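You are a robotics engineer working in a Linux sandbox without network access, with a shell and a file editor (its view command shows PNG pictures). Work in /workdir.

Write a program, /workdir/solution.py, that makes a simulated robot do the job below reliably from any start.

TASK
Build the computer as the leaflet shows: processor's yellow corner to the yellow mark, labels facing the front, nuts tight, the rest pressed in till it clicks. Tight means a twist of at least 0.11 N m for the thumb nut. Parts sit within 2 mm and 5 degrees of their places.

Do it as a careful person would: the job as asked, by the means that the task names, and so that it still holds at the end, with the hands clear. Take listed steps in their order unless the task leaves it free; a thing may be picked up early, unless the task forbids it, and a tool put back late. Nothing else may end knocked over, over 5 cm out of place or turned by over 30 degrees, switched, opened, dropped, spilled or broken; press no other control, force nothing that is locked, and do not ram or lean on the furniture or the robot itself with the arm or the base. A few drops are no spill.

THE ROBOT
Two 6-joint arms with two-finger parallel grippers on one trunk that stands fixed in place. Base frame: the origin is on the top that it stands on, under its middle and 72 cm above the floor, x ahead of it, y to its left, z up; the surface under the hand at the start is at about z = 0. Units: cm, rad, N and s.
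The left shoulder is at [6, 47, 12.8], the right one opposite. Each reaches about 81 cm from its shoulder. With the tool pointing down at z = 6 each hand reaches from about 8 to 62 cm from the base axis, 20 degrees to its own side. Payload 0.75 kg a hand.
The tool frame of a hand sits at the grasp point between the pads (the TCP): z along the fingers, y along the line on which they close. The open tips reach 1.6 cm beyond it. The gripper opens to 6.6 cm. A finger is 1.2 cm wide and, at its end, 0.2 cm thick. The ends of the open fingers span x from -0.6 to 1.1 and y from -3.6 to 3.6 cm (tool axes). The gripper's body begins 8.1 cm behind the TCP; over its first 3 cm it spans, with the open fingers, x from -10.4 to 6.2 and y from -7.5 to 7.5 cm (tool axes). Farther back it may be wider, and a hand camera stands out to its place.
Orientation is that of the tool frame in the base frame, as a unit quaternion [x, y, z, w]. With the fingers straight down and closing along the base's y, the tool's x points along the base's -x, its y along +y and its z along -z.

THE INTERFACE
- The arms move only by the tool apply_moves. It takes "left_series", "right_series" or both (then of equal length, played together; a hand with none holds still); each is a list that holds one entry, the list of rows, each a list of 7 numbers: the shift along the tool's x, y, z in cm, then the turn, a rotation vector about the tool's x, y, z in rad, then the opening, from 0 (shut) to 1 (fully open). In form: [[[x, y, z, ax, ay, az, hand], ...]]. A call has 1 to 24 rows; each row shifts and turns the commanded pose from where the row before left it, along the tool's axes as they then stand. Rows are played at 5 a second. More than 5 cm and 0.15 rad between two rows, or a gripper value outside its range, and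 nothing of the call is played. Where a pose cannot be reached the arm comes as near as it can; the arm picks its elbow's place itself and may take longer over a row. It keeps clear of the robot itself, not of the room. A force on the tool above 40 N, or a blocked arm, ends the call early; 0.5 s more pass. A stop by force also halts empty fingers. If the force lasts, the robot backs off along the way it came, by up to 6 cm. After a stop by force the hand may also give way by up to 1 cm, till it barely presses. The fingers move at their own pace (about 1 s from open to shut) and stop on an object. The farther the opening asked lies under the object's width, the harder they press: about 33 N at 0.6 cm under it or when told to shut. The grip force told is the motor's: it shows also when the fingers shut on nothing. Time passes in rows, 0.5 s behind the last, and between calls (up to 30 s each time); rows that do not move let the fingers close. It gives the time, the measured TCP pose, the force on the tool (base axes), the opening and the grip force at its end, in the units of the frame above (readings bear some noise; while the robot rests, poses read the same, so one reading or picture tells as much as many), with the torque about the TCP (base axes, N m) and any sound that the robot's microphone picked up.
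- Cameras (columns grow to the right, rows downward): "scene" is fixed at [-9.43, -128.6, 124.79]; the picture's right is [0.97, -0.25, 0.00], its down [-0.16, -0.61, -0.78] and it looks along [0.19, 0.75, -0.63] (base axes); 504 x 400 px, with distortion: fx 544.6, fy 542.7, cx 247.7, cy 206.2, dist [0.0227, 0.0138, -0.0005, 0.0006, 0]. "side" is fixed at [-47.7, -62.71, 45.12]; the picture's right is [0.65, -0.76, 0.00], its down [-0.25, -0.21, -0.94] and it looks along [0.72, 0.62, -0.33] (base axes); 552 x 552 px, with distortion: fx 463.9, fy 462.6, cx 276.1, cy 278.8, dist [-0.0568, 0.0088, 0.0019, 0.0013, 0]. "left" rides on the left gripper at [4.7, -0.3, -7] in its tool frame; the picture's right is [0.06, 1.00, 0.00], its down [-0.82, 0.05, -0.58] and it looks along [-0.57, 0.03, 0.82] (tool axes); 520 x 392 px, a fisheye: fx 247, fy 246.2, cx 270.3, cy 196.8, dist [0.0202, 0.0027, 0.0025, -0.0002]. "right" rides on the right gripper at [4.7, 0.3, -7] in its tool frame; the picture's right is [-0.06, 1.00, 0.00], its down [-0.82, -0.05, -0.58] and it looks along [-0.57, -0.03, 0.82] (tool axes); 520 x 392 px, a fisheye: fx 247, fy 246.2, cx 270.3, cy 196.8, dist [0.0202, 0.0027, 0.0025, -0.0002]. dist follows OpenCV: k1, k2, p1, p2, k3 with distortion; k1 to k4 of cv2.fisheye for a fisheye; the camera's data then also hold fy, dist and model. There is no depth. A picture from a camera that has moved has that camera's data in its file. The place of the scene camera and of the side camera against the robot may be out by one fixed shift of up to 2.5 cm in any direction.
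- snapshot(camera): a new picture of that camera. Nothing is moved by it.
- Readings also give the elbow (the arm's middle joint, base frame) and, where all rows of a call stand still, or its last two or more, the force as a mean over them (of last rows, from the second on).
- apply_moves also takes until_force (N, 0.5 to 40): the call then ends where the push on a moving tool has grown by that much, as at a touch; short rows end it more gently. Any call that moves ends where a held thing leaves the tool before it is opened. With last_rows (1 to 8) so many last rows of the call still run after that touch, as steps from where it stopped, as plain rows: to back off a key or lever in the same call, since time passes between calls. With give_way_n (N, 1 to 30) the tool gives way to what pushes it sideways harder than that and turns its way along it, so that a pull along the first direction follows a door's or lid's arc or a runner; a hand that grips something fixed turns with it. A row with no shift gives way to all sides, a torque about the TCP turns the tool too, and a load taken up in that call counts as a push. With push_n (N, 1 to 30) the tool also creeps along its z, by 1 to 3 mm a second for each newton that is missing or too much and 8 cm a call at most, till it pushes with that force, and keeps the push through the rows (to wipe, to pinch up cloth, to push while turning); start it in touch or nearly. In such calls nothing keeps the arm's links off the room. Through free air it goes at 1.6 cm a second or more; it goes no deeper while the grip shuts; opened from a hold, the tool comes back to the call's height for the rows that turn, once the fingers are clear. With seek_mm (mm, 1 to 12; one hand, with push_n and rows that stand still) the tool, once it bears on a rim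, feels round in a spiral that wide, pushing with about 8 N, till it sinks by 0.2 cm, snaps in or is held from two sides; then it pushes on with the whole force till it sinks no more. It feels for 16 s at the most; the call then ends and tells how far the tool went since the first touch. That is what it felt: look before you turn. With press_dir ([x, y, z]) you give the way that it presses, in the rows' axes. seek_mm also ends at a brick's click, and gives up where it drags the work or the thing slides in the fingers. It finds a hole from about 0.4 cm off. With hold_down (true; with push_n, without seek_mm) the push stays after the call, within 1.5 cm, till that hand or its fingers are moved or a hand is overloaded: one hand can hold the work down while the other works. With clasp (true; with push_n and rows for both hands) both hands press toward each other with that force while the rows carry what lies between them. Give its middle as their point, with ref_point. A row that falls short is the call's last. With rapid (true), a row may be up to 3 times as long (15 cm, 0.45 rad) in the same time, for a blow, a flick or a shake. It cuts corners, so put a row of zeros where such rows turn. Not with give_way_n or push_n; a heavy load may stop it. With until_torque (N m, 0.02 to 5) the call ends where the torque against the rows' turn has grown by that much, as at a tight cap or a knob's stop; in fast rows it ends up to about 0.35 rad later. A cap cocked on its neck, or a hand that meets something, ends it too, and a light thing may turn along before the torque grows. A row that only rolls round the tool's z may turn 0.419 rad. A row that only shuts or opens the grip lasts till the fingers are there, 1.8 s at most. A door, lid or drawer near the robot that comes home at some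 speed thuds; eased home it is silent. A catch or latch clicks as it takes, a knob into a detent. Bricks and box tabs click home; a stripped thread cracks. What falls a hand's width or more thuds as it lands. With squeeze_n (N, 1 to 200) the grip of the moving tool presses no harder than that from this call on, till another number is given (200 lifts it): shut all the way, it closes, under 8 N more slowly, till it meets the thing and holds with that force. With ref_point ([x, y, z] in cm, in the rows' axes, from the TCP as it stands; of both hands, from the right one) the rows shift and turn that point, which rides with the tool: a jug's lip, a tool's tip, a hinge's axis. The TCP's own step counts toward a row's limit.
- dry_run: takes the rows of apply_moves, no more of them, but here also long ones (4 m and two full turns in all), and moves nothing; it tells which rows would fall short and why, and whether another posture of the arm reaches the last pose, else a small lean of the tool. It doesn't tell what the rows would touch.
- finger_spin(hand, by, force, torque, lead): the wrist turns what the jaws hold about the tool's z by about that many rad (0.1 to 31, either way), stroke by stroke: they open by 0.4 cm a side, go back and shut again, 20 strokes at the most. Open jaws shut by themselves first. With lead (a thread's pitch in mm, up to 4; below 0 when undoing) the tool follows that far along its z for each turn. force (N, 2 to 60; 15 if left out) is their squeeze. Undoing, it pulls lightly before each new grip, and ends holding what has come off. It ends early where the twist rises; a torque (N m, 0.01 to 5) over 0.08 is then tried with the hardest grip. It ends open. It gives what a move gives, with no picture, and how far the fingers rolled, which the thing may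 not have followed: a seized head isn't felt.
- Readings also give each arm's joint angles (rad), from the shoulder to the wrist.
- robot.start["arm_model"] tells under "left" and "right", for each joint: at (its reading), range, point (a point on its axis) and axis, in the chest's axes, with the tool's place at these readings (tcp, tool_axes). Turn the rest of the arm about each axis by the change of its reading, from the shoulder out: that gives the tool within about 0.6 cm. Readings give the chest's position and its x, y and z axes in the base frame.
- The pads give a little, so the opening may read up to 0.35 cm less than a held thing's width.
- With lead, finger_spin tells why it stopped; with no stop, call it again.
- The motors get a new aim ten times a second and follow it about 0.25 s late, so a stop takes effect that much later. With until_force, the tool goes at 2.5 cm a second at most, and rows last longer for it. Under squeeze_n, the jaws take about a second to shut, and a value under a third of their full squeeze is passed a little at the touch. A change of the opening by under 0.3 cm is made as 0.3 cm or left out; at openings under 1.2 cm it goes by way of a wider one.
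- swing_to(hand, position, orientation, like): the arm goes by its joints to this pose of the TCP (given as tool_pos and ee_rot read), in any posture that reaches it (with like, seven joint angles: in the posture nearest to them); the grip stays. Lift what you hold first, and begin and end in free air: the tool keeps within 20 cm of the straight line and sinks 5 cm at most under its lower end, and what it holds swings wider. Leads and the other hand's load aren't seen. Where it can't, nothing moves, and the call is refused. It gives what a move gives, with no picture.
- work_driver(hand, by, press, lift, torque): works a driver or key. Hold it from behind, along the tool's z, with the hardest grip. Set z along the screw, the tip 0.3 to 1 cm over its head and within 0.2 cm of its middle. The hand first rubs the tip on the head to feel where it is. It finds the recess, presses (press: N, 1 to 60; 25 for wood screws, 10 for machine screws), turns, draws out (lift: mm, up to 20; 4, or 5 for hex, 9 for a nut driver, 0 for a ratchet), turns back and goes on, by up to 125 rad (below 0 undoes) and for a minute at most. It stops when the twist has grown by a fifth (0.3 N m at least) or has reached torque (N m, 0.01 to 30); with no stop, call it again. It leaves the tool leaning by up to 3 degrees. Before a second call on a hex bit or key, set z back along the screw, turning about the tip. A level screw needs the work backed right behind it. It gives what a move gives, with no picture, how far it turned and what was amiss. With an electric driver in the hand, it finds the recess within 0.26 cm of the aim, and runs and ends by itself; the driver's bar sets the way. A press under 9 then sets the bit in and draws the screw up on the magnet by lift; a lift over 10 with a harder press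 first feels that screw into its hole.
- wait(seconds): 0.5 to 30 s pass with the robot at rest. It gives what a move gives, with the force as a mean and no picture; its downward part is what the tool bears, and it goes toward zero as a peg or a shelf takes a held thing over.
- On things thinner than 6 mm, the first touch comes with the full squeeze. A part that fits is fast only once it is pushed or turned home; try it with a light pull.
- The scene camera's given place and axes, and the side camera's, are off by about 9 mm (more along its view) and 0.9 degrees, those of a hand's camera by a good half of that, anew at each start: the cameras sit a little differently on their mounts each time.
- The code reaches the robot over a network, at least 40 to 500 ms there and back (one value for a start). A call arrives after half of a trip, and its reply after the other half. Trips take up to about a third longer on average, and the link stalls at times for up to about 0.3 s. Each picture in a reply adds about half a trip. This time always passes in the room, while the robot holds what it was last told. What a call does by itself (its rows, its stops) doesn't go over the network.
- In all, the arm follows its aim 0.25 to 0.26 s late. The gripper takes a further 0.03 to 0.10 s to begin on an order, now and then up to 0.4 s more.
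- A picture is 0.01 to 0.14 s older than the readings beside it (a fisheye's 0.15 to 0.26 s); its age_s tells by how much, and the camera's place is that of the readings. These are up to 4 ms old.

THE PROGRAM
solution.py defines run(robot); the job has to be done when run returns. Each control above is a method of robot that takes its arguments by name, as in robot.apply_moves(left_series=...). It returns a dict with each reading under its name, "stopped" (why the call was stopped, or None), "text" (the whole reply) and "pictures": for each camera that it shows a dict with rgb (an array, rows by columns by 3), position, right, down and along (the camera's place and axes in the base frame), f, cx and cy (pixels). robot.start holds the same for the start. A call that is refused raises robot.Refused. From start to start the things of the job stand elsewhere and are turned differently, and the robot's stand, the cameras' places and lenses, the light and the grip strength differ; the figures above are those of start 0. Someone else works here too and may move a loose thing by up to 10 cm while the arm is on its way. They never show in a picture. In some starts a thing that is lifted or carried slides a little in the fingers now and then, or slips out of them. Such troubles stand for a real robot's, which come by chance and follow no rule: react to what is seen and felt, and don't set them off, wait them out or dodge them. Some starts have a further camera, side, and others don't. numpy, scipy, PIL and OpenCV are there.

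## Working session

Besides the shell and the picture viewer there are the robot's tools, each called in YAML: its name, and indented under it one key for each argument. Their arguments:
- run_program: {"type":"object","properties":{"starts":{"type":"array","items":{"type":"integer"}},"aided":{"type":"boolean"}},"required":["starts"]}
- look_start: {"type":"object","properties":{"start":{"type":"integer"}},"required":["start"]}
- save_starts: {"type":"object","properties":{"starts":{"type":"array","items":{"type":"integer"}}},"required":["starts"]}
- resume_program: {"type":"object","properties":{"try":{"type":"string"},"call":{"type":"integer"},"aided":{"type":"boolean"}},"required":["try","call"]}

Start 0 reads:
t: 0.0
left_tool_pos: [34.84, 5.55, 21.6]
left_ee_rot: [0.003, 1.0, 0.007, -0.004]
left_contact_force: [1.1, -1.2, 0.4]
left_wrist_torque: [0.03, 0.08, 0.04]
left_grip_width: 6.59
left_grip_force: 0.1
left_joint angles: [0.963, 0.592, 0.0, 0.737, 0.0, 1.829, 0.956]
left_elbow: [18.4, 29.19, 34.39]
right_tool_pos: [33.56, -24.87, 26.02]
right_ee_rot: [-0.001, 1.0, -0.004, -0.005]
right_contact_force: [-1.1, 0.7, 0.5]
right_wrist_torque: [-0.06, 0.06, -0.01]
right_grip_width: 6.59
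right_grip_force: 0.0
right_joint angles: [0.677, -0.005, 0.0, 1.47, 0.0, 1.691, 0.674]
right_elbow: [10.5, -43.39, 42.8]
chest position: [0.01, -0.0, 12.81]
chest axes: [[1.0, -0.0002, 0.0], [0.0002, 1.0, 0.0], [0.0, 0.0, 1.0]]
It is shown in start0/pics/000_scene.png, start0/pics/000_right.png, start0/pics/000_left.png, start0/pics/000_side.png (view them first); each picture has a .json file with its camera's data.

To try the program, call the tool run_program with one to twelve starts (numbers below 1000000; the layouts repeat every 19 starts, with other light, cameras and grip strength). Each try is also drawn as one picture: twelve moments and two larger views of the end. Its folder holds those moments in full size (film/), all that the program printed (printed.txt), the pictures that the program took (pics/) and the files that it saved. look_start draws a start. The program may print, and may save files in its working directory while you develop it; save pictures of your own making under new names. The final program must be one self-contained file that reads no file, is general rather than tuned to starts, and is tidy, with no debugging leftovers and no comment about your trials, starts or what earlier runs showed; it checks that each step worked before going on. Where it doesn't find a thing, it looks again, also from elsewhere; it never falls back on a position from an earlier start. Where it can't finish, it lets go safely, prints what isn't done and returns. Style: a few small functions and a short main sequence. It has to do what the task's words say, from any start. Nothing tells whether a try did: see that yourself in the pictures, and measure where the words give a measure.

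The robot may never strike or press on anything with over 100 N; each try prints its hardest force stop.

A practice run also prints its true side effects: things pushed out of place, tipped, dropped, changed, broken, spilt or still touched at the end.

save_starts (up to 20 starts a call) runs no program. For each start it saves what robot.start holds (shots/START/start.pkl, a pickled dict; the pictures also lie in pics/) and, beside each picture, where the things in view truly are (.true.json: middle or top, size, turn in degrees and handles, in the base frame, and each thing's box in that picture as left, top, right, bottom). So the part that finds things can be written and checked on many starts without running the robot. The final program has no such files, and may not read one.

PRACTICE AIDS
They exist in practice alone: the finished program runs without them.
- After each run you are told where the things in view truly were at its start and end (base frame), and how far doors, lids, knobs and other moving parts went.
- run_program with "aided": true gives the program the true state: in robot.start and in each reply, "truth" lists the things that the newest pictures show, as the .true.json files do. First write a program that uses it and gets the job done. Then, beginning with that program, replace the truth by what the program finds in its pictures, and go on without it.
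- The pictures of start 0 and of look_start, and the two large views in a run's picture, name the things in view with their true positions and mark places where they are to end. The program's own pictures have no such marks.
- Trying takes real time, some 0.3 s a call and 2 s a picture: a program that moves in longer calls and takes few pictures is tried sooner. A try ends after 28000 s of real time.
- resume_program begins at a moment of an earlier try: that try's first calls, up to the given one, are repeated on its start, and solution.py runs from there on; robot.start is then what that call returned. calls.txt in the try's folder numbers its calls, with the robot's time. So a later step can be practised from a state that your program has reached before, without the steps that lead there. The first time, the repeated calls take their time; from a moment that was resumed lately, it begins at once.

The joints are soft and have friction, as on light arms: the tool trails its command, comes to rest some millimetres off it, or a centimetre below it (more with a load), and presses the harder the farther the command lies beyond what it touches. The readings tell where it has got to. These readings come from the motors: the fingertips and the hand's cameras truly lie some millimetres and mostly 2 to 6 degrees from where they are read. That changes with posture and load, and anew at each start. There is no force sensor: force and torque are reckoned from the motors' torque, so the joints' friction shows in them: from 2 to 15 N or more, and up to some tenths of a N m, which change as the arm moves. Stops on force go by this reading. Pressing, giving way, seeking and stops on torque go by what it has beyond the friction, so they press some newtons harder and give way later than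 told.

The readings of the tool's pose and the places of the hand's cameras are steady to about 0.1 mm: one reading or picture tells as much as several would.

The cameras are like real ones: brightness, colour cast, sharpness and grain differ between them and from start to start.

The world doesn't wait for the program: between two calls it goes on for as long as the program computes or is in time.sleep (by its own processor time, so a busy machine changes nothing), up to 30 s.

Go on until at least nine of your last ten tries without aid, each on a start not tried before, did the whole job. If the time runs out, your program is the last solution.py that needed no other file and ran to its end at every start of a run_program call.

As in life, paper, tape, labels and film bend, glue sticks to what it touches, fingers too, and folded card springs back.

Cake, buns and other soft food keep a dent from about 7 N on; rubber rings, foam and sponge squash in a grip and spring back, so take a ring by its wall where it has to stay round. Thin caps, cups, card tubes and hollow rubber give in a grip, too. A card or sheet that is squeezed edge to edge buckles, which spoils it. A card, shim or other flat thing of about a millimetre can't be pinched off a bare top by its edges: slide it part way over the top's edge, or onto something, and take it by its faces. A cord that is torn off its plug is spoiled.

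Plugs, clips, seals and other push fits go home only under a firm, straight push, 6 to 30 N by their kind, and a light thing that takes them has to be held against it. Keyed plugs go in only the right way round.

```bash
cd /workdir; ls -laR . | head -50; cat start0/pics/*.json; nproc; free -g; python3 -V; pip list 2>/dev/null
```

```text
.:
total 16
drwxr-xr-x  4 agent agent 4096 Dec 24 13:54 .
drwxr-xr-x 22 root  root  4096 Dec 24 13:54 ..
drwxr-xr-x  2 agent agent 4096 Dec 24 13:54 pics
drwxr-xr-x  3 agent agent 4096 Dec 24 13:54 start0

./pics:
total 8
drwxr-xr-x 2 agent agent 4096 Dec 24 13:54 .
drwxr-xr-x 4 agent agent 4096 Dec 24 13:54 ..

./start0:
total 12
drwxr-xr-x 3 agent agent 4096 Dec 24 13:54 .
drwxr-xr-x 4 agent agent 4096 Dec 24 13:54 ..
drwxr-xr-x 2 agent agent 4096 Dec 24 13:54 pics

./start0/pics:
total 1236
drwxr-xr-x 2 agent agent   4096 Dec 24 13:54 .
drwxr-xr-x 3 agent agent   4096 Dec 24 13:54 ..
-rw-r--r-- 1 agent agent    268 Jan  1  1970 000_left.json
-rw-r--r-- 1 agent agent 316133 Jan  1  1970 000_left.png
-rw-r--r-- 1 agent agent    274 Jan  1  1970 000_right.json
-rw-r--r-- 1 agent agent 256731 Jan  1  1970 000_right.png
-rw-r--r-- 1 agent agent    275 Jan  1  1970 000_scene.json
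-rw-r--r-- 1 agent agent 252998 Jan  1  1970 000_scene.png
-rw-r--r-- 1 agent agent    272 Jan  1  1970 000_side.json
-rw-r--r-- 1 agent agent 408953 Jan  1  1970 000_side.png
{"position": [30.2, 5.22, 28.61], "right": [-0.0537, 0.9984, 0.0149], "down": [0.8223, 0.0359, 0.568], "along": [0.5666, 0.0427, -0.8229], "f": 247.0, "cx": 270.3, "cy": 196.8, "fy": 246.2, "dist": [0.0202, 0.0027, 0.0025, -0.0002], "model": "fisheye", "age_s": 0.176}{"position": [28.91, -24.62, 33.06], "right": [0.0581, 0.9983, -0.0092], "down": [0.8228, -0.0426, 0.5667], "along": [0.5654, -0.0405, -0.8238], "f": 247.0, "cx": 270.3, "cy": 196.8, "fy": 246.2, "dist": [0.0202, 0.0027, 0.0025, -0.0002], "model": "fisheye", "age_s": 0.205}{"position": [-9.43, -128.6, 124.79], "right": [0.9682, -0.2501, 0.0], "down": [-0.1579, -0.6113, -0.7755], "along": [0.1939, 0.7509, -0.6314], "f": 544.6, "cx": 247.7, "cy": 206.2, "fy": 542.7, "dist": [0.0227, 0.0138, -0.0005, 0.0006, 0], "model": "radial", "age_s": 0.029}{"position": [-47.7, -62.71, 45.12], "right": [0.6513, -0.7588, 0.0], "down": [-0.2485, -0.2133, -0.9449], "along": [0.717, 0.6154, -0.3275], "f": 463.9, "cx": 276.1, "cy": 278.8, "fy": 462.6, "dist": [-0.0568, 0.0088, 0.0019, 0.0013, 0], "model": "radial", "age_s": 0.05}2
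               total        used        free      shared  buff/cache   available
Mem:               3           0           3           0           0           3
Swap:              0           0           0
Python 3.13.15
```

View /workdir/start0/pics/000_scene.png

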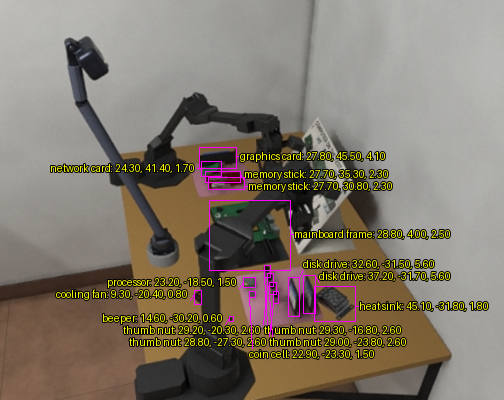

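View /workdir/start0/pics/000_right.png

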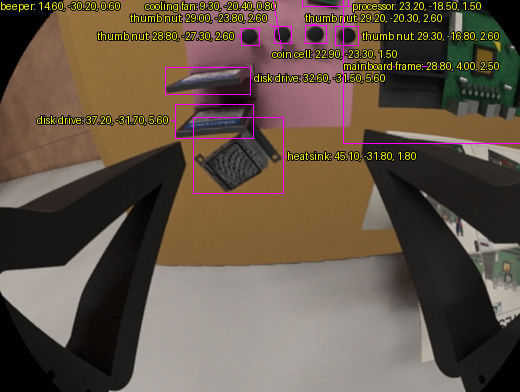

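View /workdir/start0/pics/000_left.png

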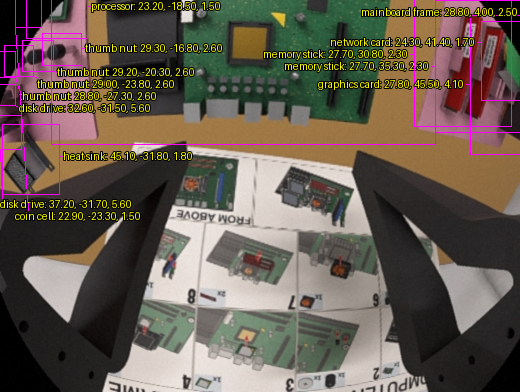

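View /workdir/start0/pics/000_side.png

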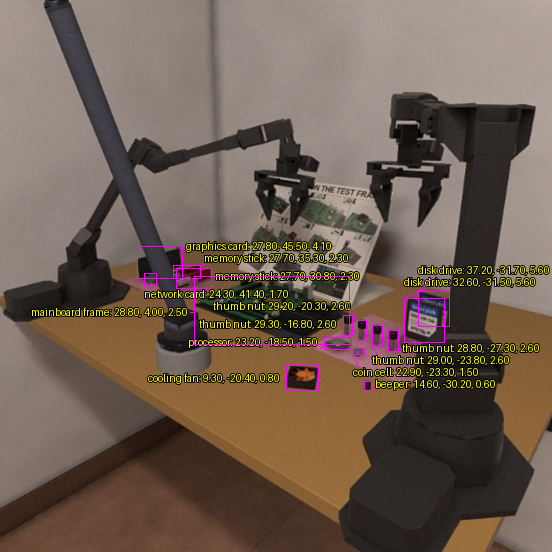

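save_starts:
  starts: [0,1,2,3,4,5,6,7,8,9,10,11,12,13,14,15,16,17,18]

```text
shots/0: start.pkl, pics/000_scene.true.json, pics/000_right.true.json, pics/000_left.true.json, pics/000_side.true.json
shots/1: start.pkl, pics/000_scene.true.json, pics/000_right.true.json, pics/000_left.true.json, pics/000_side.true.json
shots/2: start.pkl, pics/000_scene.true.json, pics/000_right.true.json, pics/000_left.true.json, pics/000_side.true.json
shots/3: start.pkl, pics/000_scene.true.json, pics/000_right.true.json, pics/000_left.true.json, pics/000_side.true.json
shots/4: start.pkl, pics/000_scene.true.json, pics/000_right.true.json, pics/000_left.true.json, pics/000_side.true.json
shots/5: start.pkl, pics/000_scene.true.json, pics/000_right.true.json, pics/000_left.true.json, pics/000_side.true.json
shots/6: start.pkl, pics/000_scene.true.json, pics/000_right.true.json, pics/000_left.true.json, pics/000_side.true.json
shots/7: start.pkl, pics/000_scene.true.json, pics/000_right.true.json, pics/000_left.true.json, pics/000_side.true.json
shots/8: start.pkl, pics/000_scene.true.json, pics/000_right.true.json, pics/000_left.true.json, pics/000_side.true.json
shots/9: start.pkl, pics/000_scene.true.json, pics/000_right.true.json, pics/000_left.true.json, pics/000_side.true.json
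shots/10: start.pkl, pics/000_scene.true.json, pics/000_right.true.json, pics/000_left.true.json, pics/000_side.true.json
shots/11: start.pkl, pics/000_scene.true.json, pics/000_right.true.json, pics/000_left.true.json, pics/000_side.true.json
shots/12: start.pkl, pics/000_scene.true.json, pics/000_right.true.json, pics/000_left.true.json, pics/000_side.true.json
shots/13: start.pkl, pics/000_scene.true.json, pics/000_right.true.json, pics/000_left.true.json, pics/000_side.true.json
shots/14: start.pkl, pics/000_scene.true.json, pics/000_right.true.json, pics/000_left.true.json, pics/000_side.true.json
shots/15: start.pkl, pics/000_scene.true.json, pics/000_right.true.json, pics/000_left.true.json, pics/000_side.true.json
shots/16: start.pkl, pics/000_scene.true.json, pics/000_right.true.json, pics/000_left.true.json, pics/000_side.true.json
shots/17: start.pkl, pics/000_scene.true.json, pics/000_right.true.json, pics/000_left.true.json, pics/000_side.true.json
shots/18: start.pkl, pics/000_scene.true.json, pics/000_right.true.json, pics/000_left.true.json, pics/000_side.true.json
```

```bash
cd /workdir; ls -R shots/0; cat shots/0/pics/000_scene.true.json; echo; cat shots/0/pics/000_left.true.json; python3 -c "
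import pickle
s=pickle.load(open('shots/0/start.pkl','rb'))
for k,v in s.items():
    if k=='pictures':
        for c,p in v.items(): print(c,{a:(b if a!='rgb' else b.shape) for a,b in p.items()})
    else: print(k,':',v)
"; python3 -c "
import cv2,scipy,numpy,PIL;print(cv2.__version__,scipy.__version__,numpy.__version__,PIL.__version__)
import importlib
for m in ['matplotlib','mujoco','torch','sklearn','skimage','numba']:
    try: importlib.import_module(m);print(m,'ok')
    except Exception as e: print(m,'no')
"; which gcc g++ cc; df -h /workdir
```

```text
shots/0:
pics
start.pkl

shots/0/pics:
000_left.json
000_left.png
000_left.true.json
000_right.json
000_right.png
000_right.true.json
000_scene.json
000_scene.png
000_scene.true.json
000_side.json
000_side.png
000_side.true.json
{"time_s": 0.0, "things": [{"name": "processor", "centre": [23.2, -18.5, 1.5], "size": [3.8, 3.8, 0.4], "yaw": -13.0, "tilt": 0, "foot_top_z": [1.3, 1.7], "box": [243, 277, 255, 287]}, {"name": "heat sink", "centre": [45.1, -31.8, 1.8], "size": [10.8, 7.6, 3.4], "yaw": -60.0, "tilt": 2, "foot_top_z": [-0.1, 3.7], "box": [314, 286, 355, 321]}, {"name": "thumb nut", "centre": [29.3, -16.8, 2.6], "size": [1.8, 1.8, 4.0], "yaw": -93.0, "tilt": 0, "foot_top_z": [0.6, 4.6], "box": [264, 265, 270, 277]}, {"name": "thumb nut", "centre": [29.2, -20.3, 2.6], "size": [1.8, 1.8, 4.0], "yaw": -93.0, "tilt": 0, "foot_top_z": [0.6, 4.6], "box": [267, 273, 273, 286]}, {"name": "thumb nut", "centre": [29.0, -23.8, 2.6], "size": [1.8, 1.8, 4.0], "yaw": -93.0, "tilt": 0, "foot_top_z": [0.6, 4.6], "box": [269, 282, 276, 294]}, {"name": "thumb nut", "centre": [28.8, -27.3, 2.6], "size": [1.8, 1.8, 4.0], "yaw": -93.0, "tilt": 0, "foot_top_z": [0.6, 4.6], "box": [273, 291, 278, 303]}, {"name": "cooling fan", "centre":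 [9.3, -20.4, 0.8], "size": [5.0, 5.0, 1.5], "yaw": -150.0, "tilt": 0, "foot_top_z": [0.0, 1.5], "box": [194, 290, 201, 304]}, {"name": "memory stick", "centre": [27.7, 35.3, 2.3], "size": [13.3, 0.6, 3.4], "yaw": 0.0, "tilt": 0, "foot_top_z": [0.6, 4.0], "box": [205, 171, 240, 182]}, {"name": "memory stick", "centre": [27.7, 30.8, 2.3], "size": [13.3, 0.6, 3.4], "yaw": 0.0, "tilt": 0, "foot_top_z": [0.6, 4.0], "box": [208, 177, 244, 189]}, {"name": "graphics card", "centre": [27.8, 45.5, 4.1], "size": [1.7, 14.6, 7.0], "yaw": -90.0, "tilt": 2, "foot_top_z": [0.5, 7.6], "box": [199, 147, 236, 168]}, {"name": "network card", "centre": [24.3, 41.4, 1.7], "size": [1.7, 7.1, 6.2], "yaw": 160.0, "tilt": 90, "foot_top_z": [-0.7, 4.1], "box": [201, 161, 221, 176]}, {"name": "disk drive", "centre": [32.6, -31.5, 5.6], "size": [7.0, 0.7, 10.0], "yaw": -93.0, "tilt": 0, "foot_top_z": [0.6, 10.6], "box": [288, 277, 299, 316]}, {"name": "disk drive", "centre": [37.2, -31.7, 5.6], "size": [7.0, 0.7, 10.0], "yaw": -93.0, "tilt": 0, "foot_top_z": [0.6, 10.6], "box": [303, 275, 315, 313]}, {"name": "coin cell", "centre": [22.9, -23.3, 1.5], "size": [2.0, 2.0, 0.3], "yaw": -93.0, "tilt": 0, "foot_top_z": [1.3, 1.6], "box": [249, 291, 255, 297]}, {"name": "beeper", "centre": [14.6, -30.2, 0.6], "size": [1.2, 1.2, 1.2], "yaw": 24.0, "tilt": 0, "foot_top_z": [0.0, 1.2], "box": [229, 316, 233, 321]}, {"name": "mainboard frame", "centre": [28.8, 4.0, 2.5], "size": [31.0, 20.0, 5.0], "yaw": -90.0, "tilt": 0, "foot_top_z": [0.0, 5.0], "box": [209, 200, 290, 270]}]}
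{"time_s": 0.0, "things": [{"name": "processor", "centre": [23.2, -18.5, 1.5], "size": [3.8, 3.8, 0.4], "yaw": -13.0, "tilt": 0, "foot_top_z": [1.3, 1.7], "box": [26, -29, 87, 38]}, {"name": "heat sink", "centre": [45.1, -31.8, 1.8], "size": [10.8, 7.6, 3.4], "yaw": -60.0, "tilt": 2, "foot_top_z": [-0.1, 3.7], "box": [2, 124, 59, 194]}, {"name": "thumb nut", "centre": [29.3, -16.8, 2.6], "size": [1.8, 1.8, 4.0], "yaw": -93.0, "tilt": 0, "foot_top_z": [0.6, 4.6], "box": [42, 33, 81, 65]}, {"name": "thumb nut", "centre": [29.2, -20.3, 2.6], "size": [1.8, 1.8, 4.0], "yaw": -93.0, "tilt": 0, "foot_top_z": [0.6, 4.6], "box": [22, 40, 53, 71]}, {"name": "thumb nut", "centre": [29.0, -23.8, 2.6], "size": [1.8, 1.8, 4.0], "yaw": -93.0, "tilt": 0, "foot_top_z": [0.6, 4.6], "box": [4, 45, 33, 76]}, {"name": "thumb nut", "centre": [28.8, -27.3, 2.6], "size": [1.8, 1.8, 4.0], "yaw": -93.0, "tilt": 0, "foot_top_z": [0.6, 4.6], "box": [-4, 51, 15, 77]}, {"name": "cooling fan", "centre": [9.3, -20.4, 0.8], "size": [5.0, 5.0, 1.5], "yaw": -150.0, "tilt": 0, "foot_top_z": [0.0, 1.5]}, {"name": "memory stick", "centre": [27.7, 35.3, 2.3], "size": [13.3, 0.6, 3.4], "yaw": 0.0, "tilt": 0, "foot_top_z": [0.6, 4.0], "box": [435, 0, 529, 132]}, {"name": "memory stick", "centre": [27.7, 30.8, 2.3], "size": [13.3, 0.6, 3.4], "yaw": 0.0, "tilt": 0, "foot_top_z": [0.6, 4.0], "box": [414, -10, 511, 126]}, {"name": "graphics card", "centre": [27.8, 45.5, 4.1], "size": [1.7, 14.6, 7.0], "yaw": -90.0, "tilt": 2, "foot_top_z": [0.5, 7.6], "box": [470, 15, 558, 154]}, {"name": "network card", "centre": [24.3, 41.4, 1.7], "size": [1.7, 7.1, 6.2], "yaw": 160.0, "tilt": 90, "foot_top_z": [-0.7, 4.1], "box": [481, 21, 532, 100]}, {"name": "disk drive", "centre": [32.6, -31.5, 5.6], "size": [7.0, 0.7, 10.0],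 "yaw": -93.0, "tilt": 0, "foot_top_z": [0.6, 10.6], "box": [-10, 84, 15, 105]}, {"name": "disk drive", "centre": [37.2, -31.7, 5.6], "size": [7.0, 0.7, 10.0], "yaw": -93.0, "tilt": 0, "foot_top_z": [0.6, 10.6], "box": [-17, 115, 21, 149]}, {"name": "coin cell", "centre": [22.9, -23.3, 1.5], "size": [2.0, 2.0, 0.3], "yaw": -93.0, "tilt": 0, "foot_top_z": [1.3, 1.6], "box": [15, -4, 41, 27]}, {"name": "beeper", "centre": [14.6, -30.2, 0.6], "size": [1.2, 1.2, 1.2], "yaw": 24.0, "tilt": 0, "foot_top_z": [0.0, 1.2]}, {"name": "mainboard frame", "centre": [28.8, 4.0, 2.5], "size": [31.0, 20.0, 5.0], "yaw": -90.0, "tilt": 0, "foot_top_z": [0.0, 5.0], "box": [51, -61, 435, 144]}]}stopped : None
text : t: 0.0
left_tool_pos: [34.84, 5.55, 21.6]
left_ee_rot: [0.003, 1.0, 0.007, -0.004]
left_contact_force: [1.1, -1.2, 0.4]
left_wrist_torque: [0.03, 0.08, 0.04]
left_grip_width: 6.59
left_grip_force: 0.1
left_joint angles: [0.963, 0.592, 0.0, 0.737, 0.0, 1.829, 0.956]
left_elbow: [18.4, 29.19, 34.39]
right_tool_pos: [33.56, -24.87, 26.02]
right_ee_rot: [-0.001, 1.0, -0.004, -0.005]
right_contact_force: [-1.1, 0.7, 0.5]
right_wrist_torque: [-0.06, 0.06, -0.01]
right_grip_width: 6.59
right_grip_force: 0.0
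right_joint angles: [0.677, -0.005, 0.0, 1.47, 0.0, 1.691, 0.674]
right_elbow: [10.5, -43.39, 42.8]
chest position: [0.01, -0.0, 12.81]
chest axes: [[1.0, -0.0002, 0.0], [0.0002, 1.0, 0.0], [0.0, 0.0, 1.0]]
t : 0.0
left_tool_pos : [34.84, 5.55, 21.6]
left_ee_rot : [0.003, 1.0, 0.007, -0.004]
left_contact_force : [1.1, -1.2, 0.4]
left_wrist_torque : [0.03, 0.08, 0.04]
left_grip_width : 6.59
left_grip_force : 0.1
left_joint angles : [0.963, 0.592, 0.0, 0.737, 0.0, 1.829, 0.956]
left_elbow : [18.4, 29.19, 34.39]
right_tool_pos : [33.56, -24.87, 26.02]
right_ee_rot : [-0.001, 1.0, -0.004, -0.005]
right_contact_force : [-1.1, 0.7, 0.5]
right_wrist_torque : [-0.06, 0.06, -0.01]
right_grip_width : 6.59
right_grip_force : 0.0
right_joint angles : [0.677, -0.005, 0.0, 1.47, 0.0, 1.691, 0.674]
right_elbow : [10.5, -43.39, 42.8]
chest position : [0.01, -0.0, 12.81]
chest axes : [[1.0, -0.0002, 0.0], [0.0002, 1.0, 0.0], [0.0, 0.0, 1.0]]
scene {'position': array([  -9.43, -128.6 ,  124.79]), 'right': array([ 0.9682, -0.2501,  0.    ]), 'down': array([-0.1579, -0.6113, -0.7755]), 'along': array([ 0.1939,  0.7509, -0.6314]), 'f': 544.6, 'cx': 247.7, 'cy': 206.2, 'fy': 542.7, 'dist': array([ 0.0227,  0.0138, -0.0005,  0.0006,  0.    ]), 'model': 'radial', 'age_s': 0.029, 'rgb': (400, 504, 3)}
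right {'position': array([ 28.91, -24.62,  33.06]), 'right': array([ 0.0581,  0.9983, -0.0092]), 'down': array([ 0.8228, -0.0426,  0.5667]), 'along': array([ 0.5654, -0.0405, -0.8238]), 'f': 247.0, 'cx': 270.3, 'cy': 196.8, 'fy': 246.2, 'dist': array([ 0.0202,  0.0027,  0.0025, -0.0002]), 'model': 'fisheye', 'age_s': 0.205, 'rgb': (392, 520, 3)}
left {'position': array([30.2 ,  5.22, 28.61]), 'right': array([-0.0537,  0.9984,  0.0149]), 'down': array([0.8223, 0.0359, 0.568 ]), 'along': array([ 0.5666,  0.0427, -0.8229]), 'f': 247.0, 'cx': 270.3, 'cy': 196.8, 'fy': 246.2, 'dist': array([ 0.0202,  0.0027,  0.0025, -0.0002]), 'model': 'fisheye', 'age_s': 0.176, 'rgb': (392, 520, 3)}
side {'position': array([-47.7 , -62.71,  45.12]), 'right': array([ 0.6513, -0.7588,  0.    ]), 'down': array([-0.2485, -0.2133, -0.9449]), 'along': array([ 0.717 ,  0.6154, -0.3275]), 'f': 463.9, 'cx': 276.1, 'cy': 278.8, 'fy': 462.6, 'dist': array([-0.0568,  0.0088,  0.0019,  0.0013,  0.    ]), 'model': 'radial', 'age_s': 0.05, 'rgb': (552, 552, 3)}
arm_model : {'left': {'at': [0.96307, 0.59184, 0.0, 0.7367, -0.00017, 1.8298, 0.95696], 'range': [[-3.05433, 3.05433], [-1.81514, 1.22173], [0.0, 0.0], [0.03491, 3.10669], [-3.05433, 3.05433], [-1.8326, 2.19911], [-3.05433, 3.05433]], 'point': [[6.0, 47.0, -4.8], [6.0, 47.0, 0.0], [6.0, 47.0, 0.0], [18.38, 29.2, 21.58], [29.47, 13.26, 26.38], [35.01, 5.29, 28.77], [34.91, 5.44, 18.3]], 'axis': [[0.0, 0.0, -1.0], [0.8209, 0.571, 0.0], [0.0, 0.0, 0.0], [0.8209, 0.571, 0.0], [-0.5543, 0.797, -0.2399], [0.8209, 0.5711, 0.0002], [0.0094, -0.0139, 0.9999]], 'slides': [False, False, False, False, False, False, False], 'tcp': [34.83, 5.57, 8.8], 'tool_axes': [[-0.9999, 0.0052, 0.0087], [0.0054, 0.9999, 0.0139], [-0.0086, 0.0139, -0.9999]]}, 'right': {'at':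 [0.67632, -0.00506, 0.0, 1.47027, 0.00017, 1.69035, 0.673], 'range': [[-3.05433, 3.05433], [-1.81514, 1.22173], [0.0, 0.0], [0.03491, 3.10669], [-3.05433, 3.05433], [-1.8326, 2.19911], [-3.05433, 3.05433]], 'point': [[6.0, -47.0, -4.8], [6.0, -47.0, 0.0], [6.0, -47.0, 0.0], [10.53, -43.37, 30.03], [26.04, -30.92, 32.14], [33.79, -24.69, 33.19], [33.68, -24.78, 22.72]], 'axis': [[0.0, 0.0, 1.0], [-0.6259, 0.7799, 0.0], [0.0, 0.0, 0.0], [-0.6259, 0.7799, 0.0], [0.7755, 0.6225, 0.1053], [-0.626, 0.7799, 0.0002], [-0.0111, -0.0086, -0.9999]], 'slides': [False, False, False, False, False, False, False], 'tcp': [33.58, -24.87, 13.22], 'tool_axes': [[-0.9999, -0.0024, 0.0103], [-0.0025, 1.0, -0.0086], [-0.0103, -0.0086, -0.9999]]}}
4.12.0 1.16.1 2.3.5 12.3.0
matplotlib no
mujoco ok
torch no
sklearn no
skimage no
numba no
Filesystem      Size  Used Avail Use% Mounted on
/dev/vda        252G  1.4G   80G   2% /which: no gcc in (/usr/local/sbin:/usr/local/bin:/usr/sbin:/usr/bin:/sbin:/bin)
which: no g++ in (/usr/local/sbin:/usr/local/bin:/usr/sbin:/usr/bin:/sbin:/bin)
which: no cc in (/usr/local/sbin:/usr/local/bin:/usr/sbin:/usr/bin:/sbin:/bin)
```

```bash
cd /workdir; mkdir -p tmp; cat > summ.py <<'E'
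import json,pickle,numpy as np
for i in range(19):
    s=pickle.load(open(f'shots/{i}/start.pkl','rb'))
    th={}
    t=json.load(open(f'shots/{i}/pics/000_scene.true.json'))['things']
    print('==',i,s['left_tool_pos'],s['right_tool_pos'],s['chest position'],list(s['pictures']), s['arm_model']['left']['point'][1])
    for x in t: print('   ',x['name'],x['centre'],x['size'],x['yaw'],x['tilt'])
E
python3 summ.py | head -130
```

```text
== 0 [34.84, 5.55, 21.6] [33.56, -24.87, 26.02] [0.01, -0.0, 12.81] ['scene', 'right', 'left', 'side'] [6.0, 47.0, 0.0]
    processor [23.2, -18.5, 1.5] [3.8, 3.8, 0.4] -13.0 0
    heat sink [45.1, -31.8, 1.8] [10.8, 7.6, 3.4] -60.0 2
    thumb nut [29.3, -16.8, 2.6] [1.8, 1.8, 4.0] -93.0 0
    thumb nut [29.2, -20.3, 2.6] [1.8, 1.8, 4.0] -93.0 0
    thumb nut [29.0, -23.8, 2.6] [1.8, 1.8, 4.0] -93.0 0
    thumb nut [28.8, -27.3, 2.6] [1.8, 1.8, 4.0] -93.0 0
    cooling fan [9.3, -20.4, 0.8] [5.0, 5.0, 1.5] -150.0 0
    memory stick [27.7, 35.3, 2.3] [13.3, 0.6, 3.4] 0.0 0
    memory stick [27.7, 30.8, 2.3] [13.3, 0.6, 3.4] 0.0 0
    graphics card [27.8, 45.5, 4.1] [1.7, 14.6, 7.0] -90.0 2
    network card [24.3, 41.4, 1.7] [1.7, 7.1, 6.2] 160.0 90
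    disk drive [32.6, -31.5, 5.6] [7.0, 0.7, 10.0] -93.0 0
    disk drive [37.2, -31.7, 5.6] [7.0, 0.7, 10.0] -93.0 0
    coin cell [22.9, -23.3, 1.5] [2.0, 2.0, 0.3] -93.0 0
    beeper [14.6, -30.2, 0.6] [1.2, 1.2, 1.2] 24.0 0
    mainboard frame [28.8, 4.0, 2.5] [31.0, 20.0, 5.0] -90.0 0
== 1 [35.06, 3.93, 21.6] [33.54, -24.9, 27.95] [0.02, -0.01, 12.81] ['scene', 'right', 'left', 'side'] [6.0, 47.0, 0.0]
    processor [28.3, -19.8, 1.5] [3.8, 3.8, 0.4] -13.0 0
    heat sink [49.9, -27.0, 1.8] [10.8, 7.6, 3.4] 70.0 2
    thumb nut [34.4, -18.1, 2.6] [1.8, 1.8, 4.0] -93.0 0
    thumb nut [34.2, -21.6, 2.6] [1.8, 1.8, 4.0] -93.0 0
    thumb nut [34.0, -25.1, 2.6] [1.8, 1.8, 4.0] -93.0 0
    thumb nut [33.8, -28.6, 2.6] [1.8, 1.8, 4.0] -93.0 0
    cooling fan [24.6, -32.6, 1.4] [5.0, 5.0, 1.5] -4.0 0
    memory stick [34.8, 34.8, 2.3] [13.3, 0.6, 3.4] -12.0 0
    memory stick [33.9, 30.4, 2.3] [13.3, 0.6, 3.4] -12.0 0
    graphics card [36.9, 44.7, 4.1] [1.7, 14.6, 7.0] -102.0 2
    network card [47.6, 27.6, 0.6] [1.7, 7.1, 6.2] 128.0 90
    disk drive [37.6, -32.8, 5.6] [7.0, 0.7, 10.0] -93.0 0
    disk drive [42.2, -33.0, 5.6] [7.0, 0.7, 10.0] -93.0 0
    coin cell [27.9, -24.5, 1.5] [2.0, 2.0, 0.3] -93.0 0
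    beeper [14.5, -32.9, 0.6] [1.2, 1.2, 1.2] -143.0 0
    mainboard frame [33.8, 4.0, 2.5] [31.0, 20.0, 5.0] -90.0 0
== 2 [34.76, 5.64, 21.59] [40.57, -26.91, 21.76] [0.0, -0.0, 12.79] ['scene', 'right', 'left', 'side'] [6.0, 47.0, 0.0]
    processor [28.2, -21.1, 1.5] [3.8, 3.8, 0.4] -9.0 0
    heat sink [44.1, -20.7, 2.3] [10.8, 7.6, 3.4] -76.0 0
    thumb nut [34.2, -19.0, 2.6] [1.8, 1.8, 4.0] -89.0 0
    thumb nut [34.3, -22.5, 2.6] [1.8, 1.8, 4.0] -89.0 0
    thumb nut [34.3, -26.0, 2.6] [1.8, 1.8, 4.0] -89.0 0
    thumb nut [34.3, -29.5, 2.6] [1.8, 1.8, 4.0] -89.0 0
    cooling fan [14.3, -18.0, 0.8] [5.0, 5.0, 1.5] 150.0 0
    memory stick [26.5, 33.7, 2.3] [13.3, 0.6, 3.4] -10.0 0
    memory stick [25.7, 29.3, 2.3] [13.3, 0.6, 3.4] -10.0 0
    graphics card [28.3, 43.7, 4.1] [1.7, 14.6, 7.0] -100.0 2
    network card [47.1, 13.7, 0.4] [1.7, 7.1, 6.2] 89.0 90
    disk drive [38.4, -33.5, 5.6] [7.0, 0.7, 10.0] -89.0 0
    disk drive [43.0, -33.5, 5.6] [7.0, 0.7, 10.0] -89.0 0
    coin cell [28.2, -25.9, 1.5] [2.0, 2.0, 0.3] -89.0 0
    beeper [11.7, -31.3, 0.6] [1.2, 1.2, 1.2] -145.0 0
    mainboard frame [33.8, 4.0, 2.5] [31.0, 20.0, 5.0] -90.0 0
== 3 [34.84, 4.98, 21.58] [36.4, -20.24, 21.75] [0.01, -0.0, 12.8] ['scene', 'right', 'left', 'side'] [6.0, 47.0, 0.0]
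    processor [27.3, -19.5, 1.5] [3.8, 3.8, 0.4] -10.0 0
    heat sink [8.0, -21.2, 1.7] [10.8, 7.6, 3.4] 41.0 0
    thumb nut [33.3, -17.5, 2.6] [1.8, 1.8, 4.0] -90.0 0
    thumb nut [33.3, -21.0, 2.6] [1.8, 1.8, 4.0] -90.0 0
    thumb nut [33.3, -24.5, 2.6] [1.8, 1.8, 4.0] -90.0 0
    thumb nut [33.3, -28.0, 2.6] [1.8, 1.8, 4.0] -90.0 0
    cooling fan [58.5, -23.3, 0.8] [5.0, 5.0, 1.5] 94.0 0
    memory stick [30.5, 35.3, 2.3] [13.3, 0.6, 3.4] -19.0 0
    memory stick [29.1, 31.0, 2.3] [13.3, 0.6, 3.4] -19.0 0
    graphics card [33.7, 44.9, 4.1] [1.7, 14.6, 7.0] -109.0 2
    network card [26.8, 42.2, 1.0] [1.7, 7.1, 6.2] -51.0 90
    disk drive [37.3, -32.0, 5.6] [7.0, 0.7, 10.0] -90.0 0
    disk drive [41.9, -32.0, 5.6] [7.0, 0.7, 10.0] -90.0 0
    coin cell [27.2, -24.3, 1.5] [2.0, 2.0, 0.3] -90.0 0
    beeper [22.6, -38.6, 0.6] [1.2, 1.2, 1.2] 93.0 0
    mainboard frame [33.8, 4.0, 2.5] [31.0, 20.0, 5.0] -90.0 0
== 4 [34.87, 5.33, 21.59] [31.56, -27.46, 33.28] [-0.01, -0.0, 12.8] ['scene', 'right', 'left', 'side'] [6.0, 47.0, 0.0]
    processor [25.0, -20.4, 1.5] [3.8, 3.8, 0.4] -7.0 0
    heat sink [28.4, -40.3, 1.8] [10.8, 7.6, 3.4] -95.0 3
    thumb nut [30.9, -18.0, 2.6] [1.8, 1.8, 4.0] -87.0 0
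    thumb nut [31.1, -21.5, 2.6] [1.8, 1.8, 4.0] -87.0 0
    thumb nut [31.3, -25.0, 2.6] [1.8, 1.8, 4.0] -87.0 0
    thumb nut [31.5, -28.5, 2.6] [1.8, 1.8, 4.0] -87.0 0
    cooling fan [12.4, -19.4, 0.8] [5.0, 5.0, 1.5] -57.0 0
    memory stick [25.0, 35.5, 2.3] [13.3, 0.6, 3.4] -23.0 0
    memory stick [23.3, 31.4, 2.3] [13.3, 0.6, 3.4] -23.0 0
    graphics card [29.0, 44.9, 4.1] [1.7, 14.6, 7.0] -113.0 2
    network card [38.0, 36.5, 0.6] [1.7, 7.1, 6.2] 26.0 98
    disk drive [35.7, -32.3, 5.6] [7.0, 0.7, 10.0] -87.0 0
    disk drive [40.3, -32.0, 5.6] [7.0, 0.7, 10.0] -87.0 0
    coin cell [25.2, -25.2, 1.5] [2.0, 2.0, 0.3] -87.0 0
    beeper [49.0, -34.6, 0.6] [1.2, 1.2, 1.2] 21.0 0
    mainboard frame [33.8, 4.0, 2.5] [31.0, 20.0, 5.0] -90.0 0
== 5 [28.81, 1.93, 21.62] [28.68, -20.64, 30.07] [0.02, -0.0, 12.81] ['scene', 'right', 'left', 'side'] [6.0, 47.0, 0.0]
    processor [27.3, -19.5, 1.5] [3.8, 3.8, 0.4] -10.0 0
    heat sink [54.2, -30.0, 1.7] [10.8, 7.6, 3.4] 116.0 0
    thumb nut [33.9, -16.3, 1.5] [1.8, 1.8, 4.0] -114.0 90
    thumb nut [33.3, -21.0, 2.6] [1.8, 1.8, 4.0] -90.0 0
    thumb nut [33.3, -24.5, 2.6] [1.8, 1.8, 4.0] -90.0 0
    thumb nut [33.3, -28.0, 2.6] [1.8, 1.8, 4.0] -90.0 0
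    cooling fan [6.8, -22.0, 0.8] [5.0, 5.0, 1.5] -74.0 0
    memory stick [36.5, 33.9, 2.3] [13.3, 0.6, 3.4] -5.0 0
    memory stick [36.2, 29.4, 2.3] [13.3, 0.6, 3.4] -5.0 0
    graphics card [37.3, 44.0, 4.1] [1.7, 14.6, 7.0] -95.0 2
    network card [48.5, 41.7, 0.8] [1.7, 7.1, 6.2] 44.0 90
    disk drive [37.3, -32.0, 5.6] [7.0, 0.7, 10.0] -90.0 0
    disk drive [41.9, -32.0, 5.6] [7.0, 0.7, 10.0] -90.0 0
    coin cell [27.2, -24.3, 1.5] [2.0, 2.0, 0.3] -90.0 0
    beeper [17.1, 3.7, 0.6] [1.2, 1.2, 1.2] -113.0 0
    mainboard frame [33.8, 4.0, 2.5] [31.0, 20.0, 5.0] -90.0 0
== 6 [39.5, 46.97, 20.34] [39.53, -47.07, 20.33] [-0.0, 0.02, 12.8] ['scene', 'right', 'left', 'side'] [6.0, 47.0, 0.0]
    processor [22.3, -24.5, 1.5] [3.8, 3.8, 0.4] -10.0 0
    heat sink [20.5, -47.3, 1.7] [10.8, 7.6, 3.4] -179.0 0
    thumb nut [28.3, -22.5, 2.6] [1.8, 1.8, 4.0] -90.0 0
    thumb nut [28.3, -26.0, 2.6] [1.8, 1.8, 4.0] -90.0 0
    thumb nut [28.3, -29.5, 2.6] [1.8, 1.8, 4.0] -90.0 0
    thumb nut [26.3, -39.7, 1.5] [1.8, 1.8, 4.0] -125.0 90
    cooling fan [51.1, -35.3, 0.8] [5.0, 5.0, 1.5] 138.0 0
    memory stick [28.0, 27.3, 2.3] [13.3, 0.6, 3.4] 16.0 0
    memory stick [29.2, 23.0, 2.3] [13.3, 0.6, 3.4] 16.0 0
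    graphics card [25.3, 37.1, 4.1] [1.7, 14.6, 7.0] -74.0 2
    network card [45.4, 24.2, 0.4] [1.7, 7.1, 6.2] -76.0 90
    disk drive [32.3, -37.0, 5.6] [7.0, 0.7, 10.0] -90.0 0
    disk drive [36.9, -37.0, 5.6] [7.0, 0.7, 10.0] -90.0 0
    coin cell [22.2, -29.3, 1.5] [2.0, 2.0, 0.3] -90.0 0
    beeper [41.8, -37.1, 0.6] [1.2, 1.2, 1.2] 91.0 91
    parts holder [29.8, -31.0, 1.3] [21.0, 21.5, 2.6] -90.0 0
== 7 [35.06, 3.65, 21.55] [30.82, -28.25, 28.49] [-0.01, 0.0, 12.81] ['scene', 'right', 'left', 'side'] [6.0, 47.0, 0.0]
    processor [28.1, -18.5, 1.5] [3.8, 3.8, 0.4] -10.0 0
    heat sink [48.9, -36.8, 1.8] [10.8, 7.6, 3.4] -82.0 2
    thumb nut [34.1, -16.4, 2.6] [1.8, 1.8, 4.0] -90.0 0
    thumb nut [34.1, -19.9, 2.6] [1.8, 1.8, 4.0] -90.0 0
    thumb nut [34.1, -23.4, 2.6] [1.8, 1.8, 4.0] -90.0 0
    thumb nut [34.2, -26.9, 2.6] [1.8, 1.8, 4.0] -90.0 0
    cooling fan [27.4, -32.3, 1.4] [5.0, 5.0, 1.5] -166.0 0
    memory stick [33.0, 29.6, 2.3] [13.3, 0.6, 3.4] 3.0 0
    memory stick [33.3, 25.1, 2.3] [13.3, 0.6, 3.4] 3.0 0
    graphics card [32.6, 39.7, 4.1] [1.7, 14.6, 7.0] -87.0 2Traceback (most recent call last):
  File "/workdir/summ.py", line 7, in <module>
    for x in t: print('   ',x['name'],x['centre'],x['size'],x['yaw'],x['tilt'])
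                ~~~~~^^^^^^^^^^^^^^^^^^^^^^^^^^^^^^^^^^^^^^^^^^^^^^^^^^^^^^^^^^
BrokenPipeError: [Errno 32] Broken pipe
```

```bash
cd /workdir; python3 -c "
from PIL import Image
ims=[Image.open(f'shots/{i}/pics/000_scene.png').convert('RGB') for i in range(12)]
print([im.size for im in ims])
W,H=504,400
m=Image.new('RGB',(W*4,H*3))
for i,im in enumerate(ims): m.paste(im,((i%4)*W,(i//4)*H))
m.save('tmp/m.png')
im=Image.open('shots/0/pics/000_left.png').rotate(180).resize((1560,1176),Image.LANCZOS);im.save('tmp/l.png')
"
```

```text
[(504, 400), (504, 400), (504, 400), (504, 400), (504, 400), (504, 400), (504, 400), (504, 400), (504, 400), (504, 400), (504, 400), (504, 400)]
```

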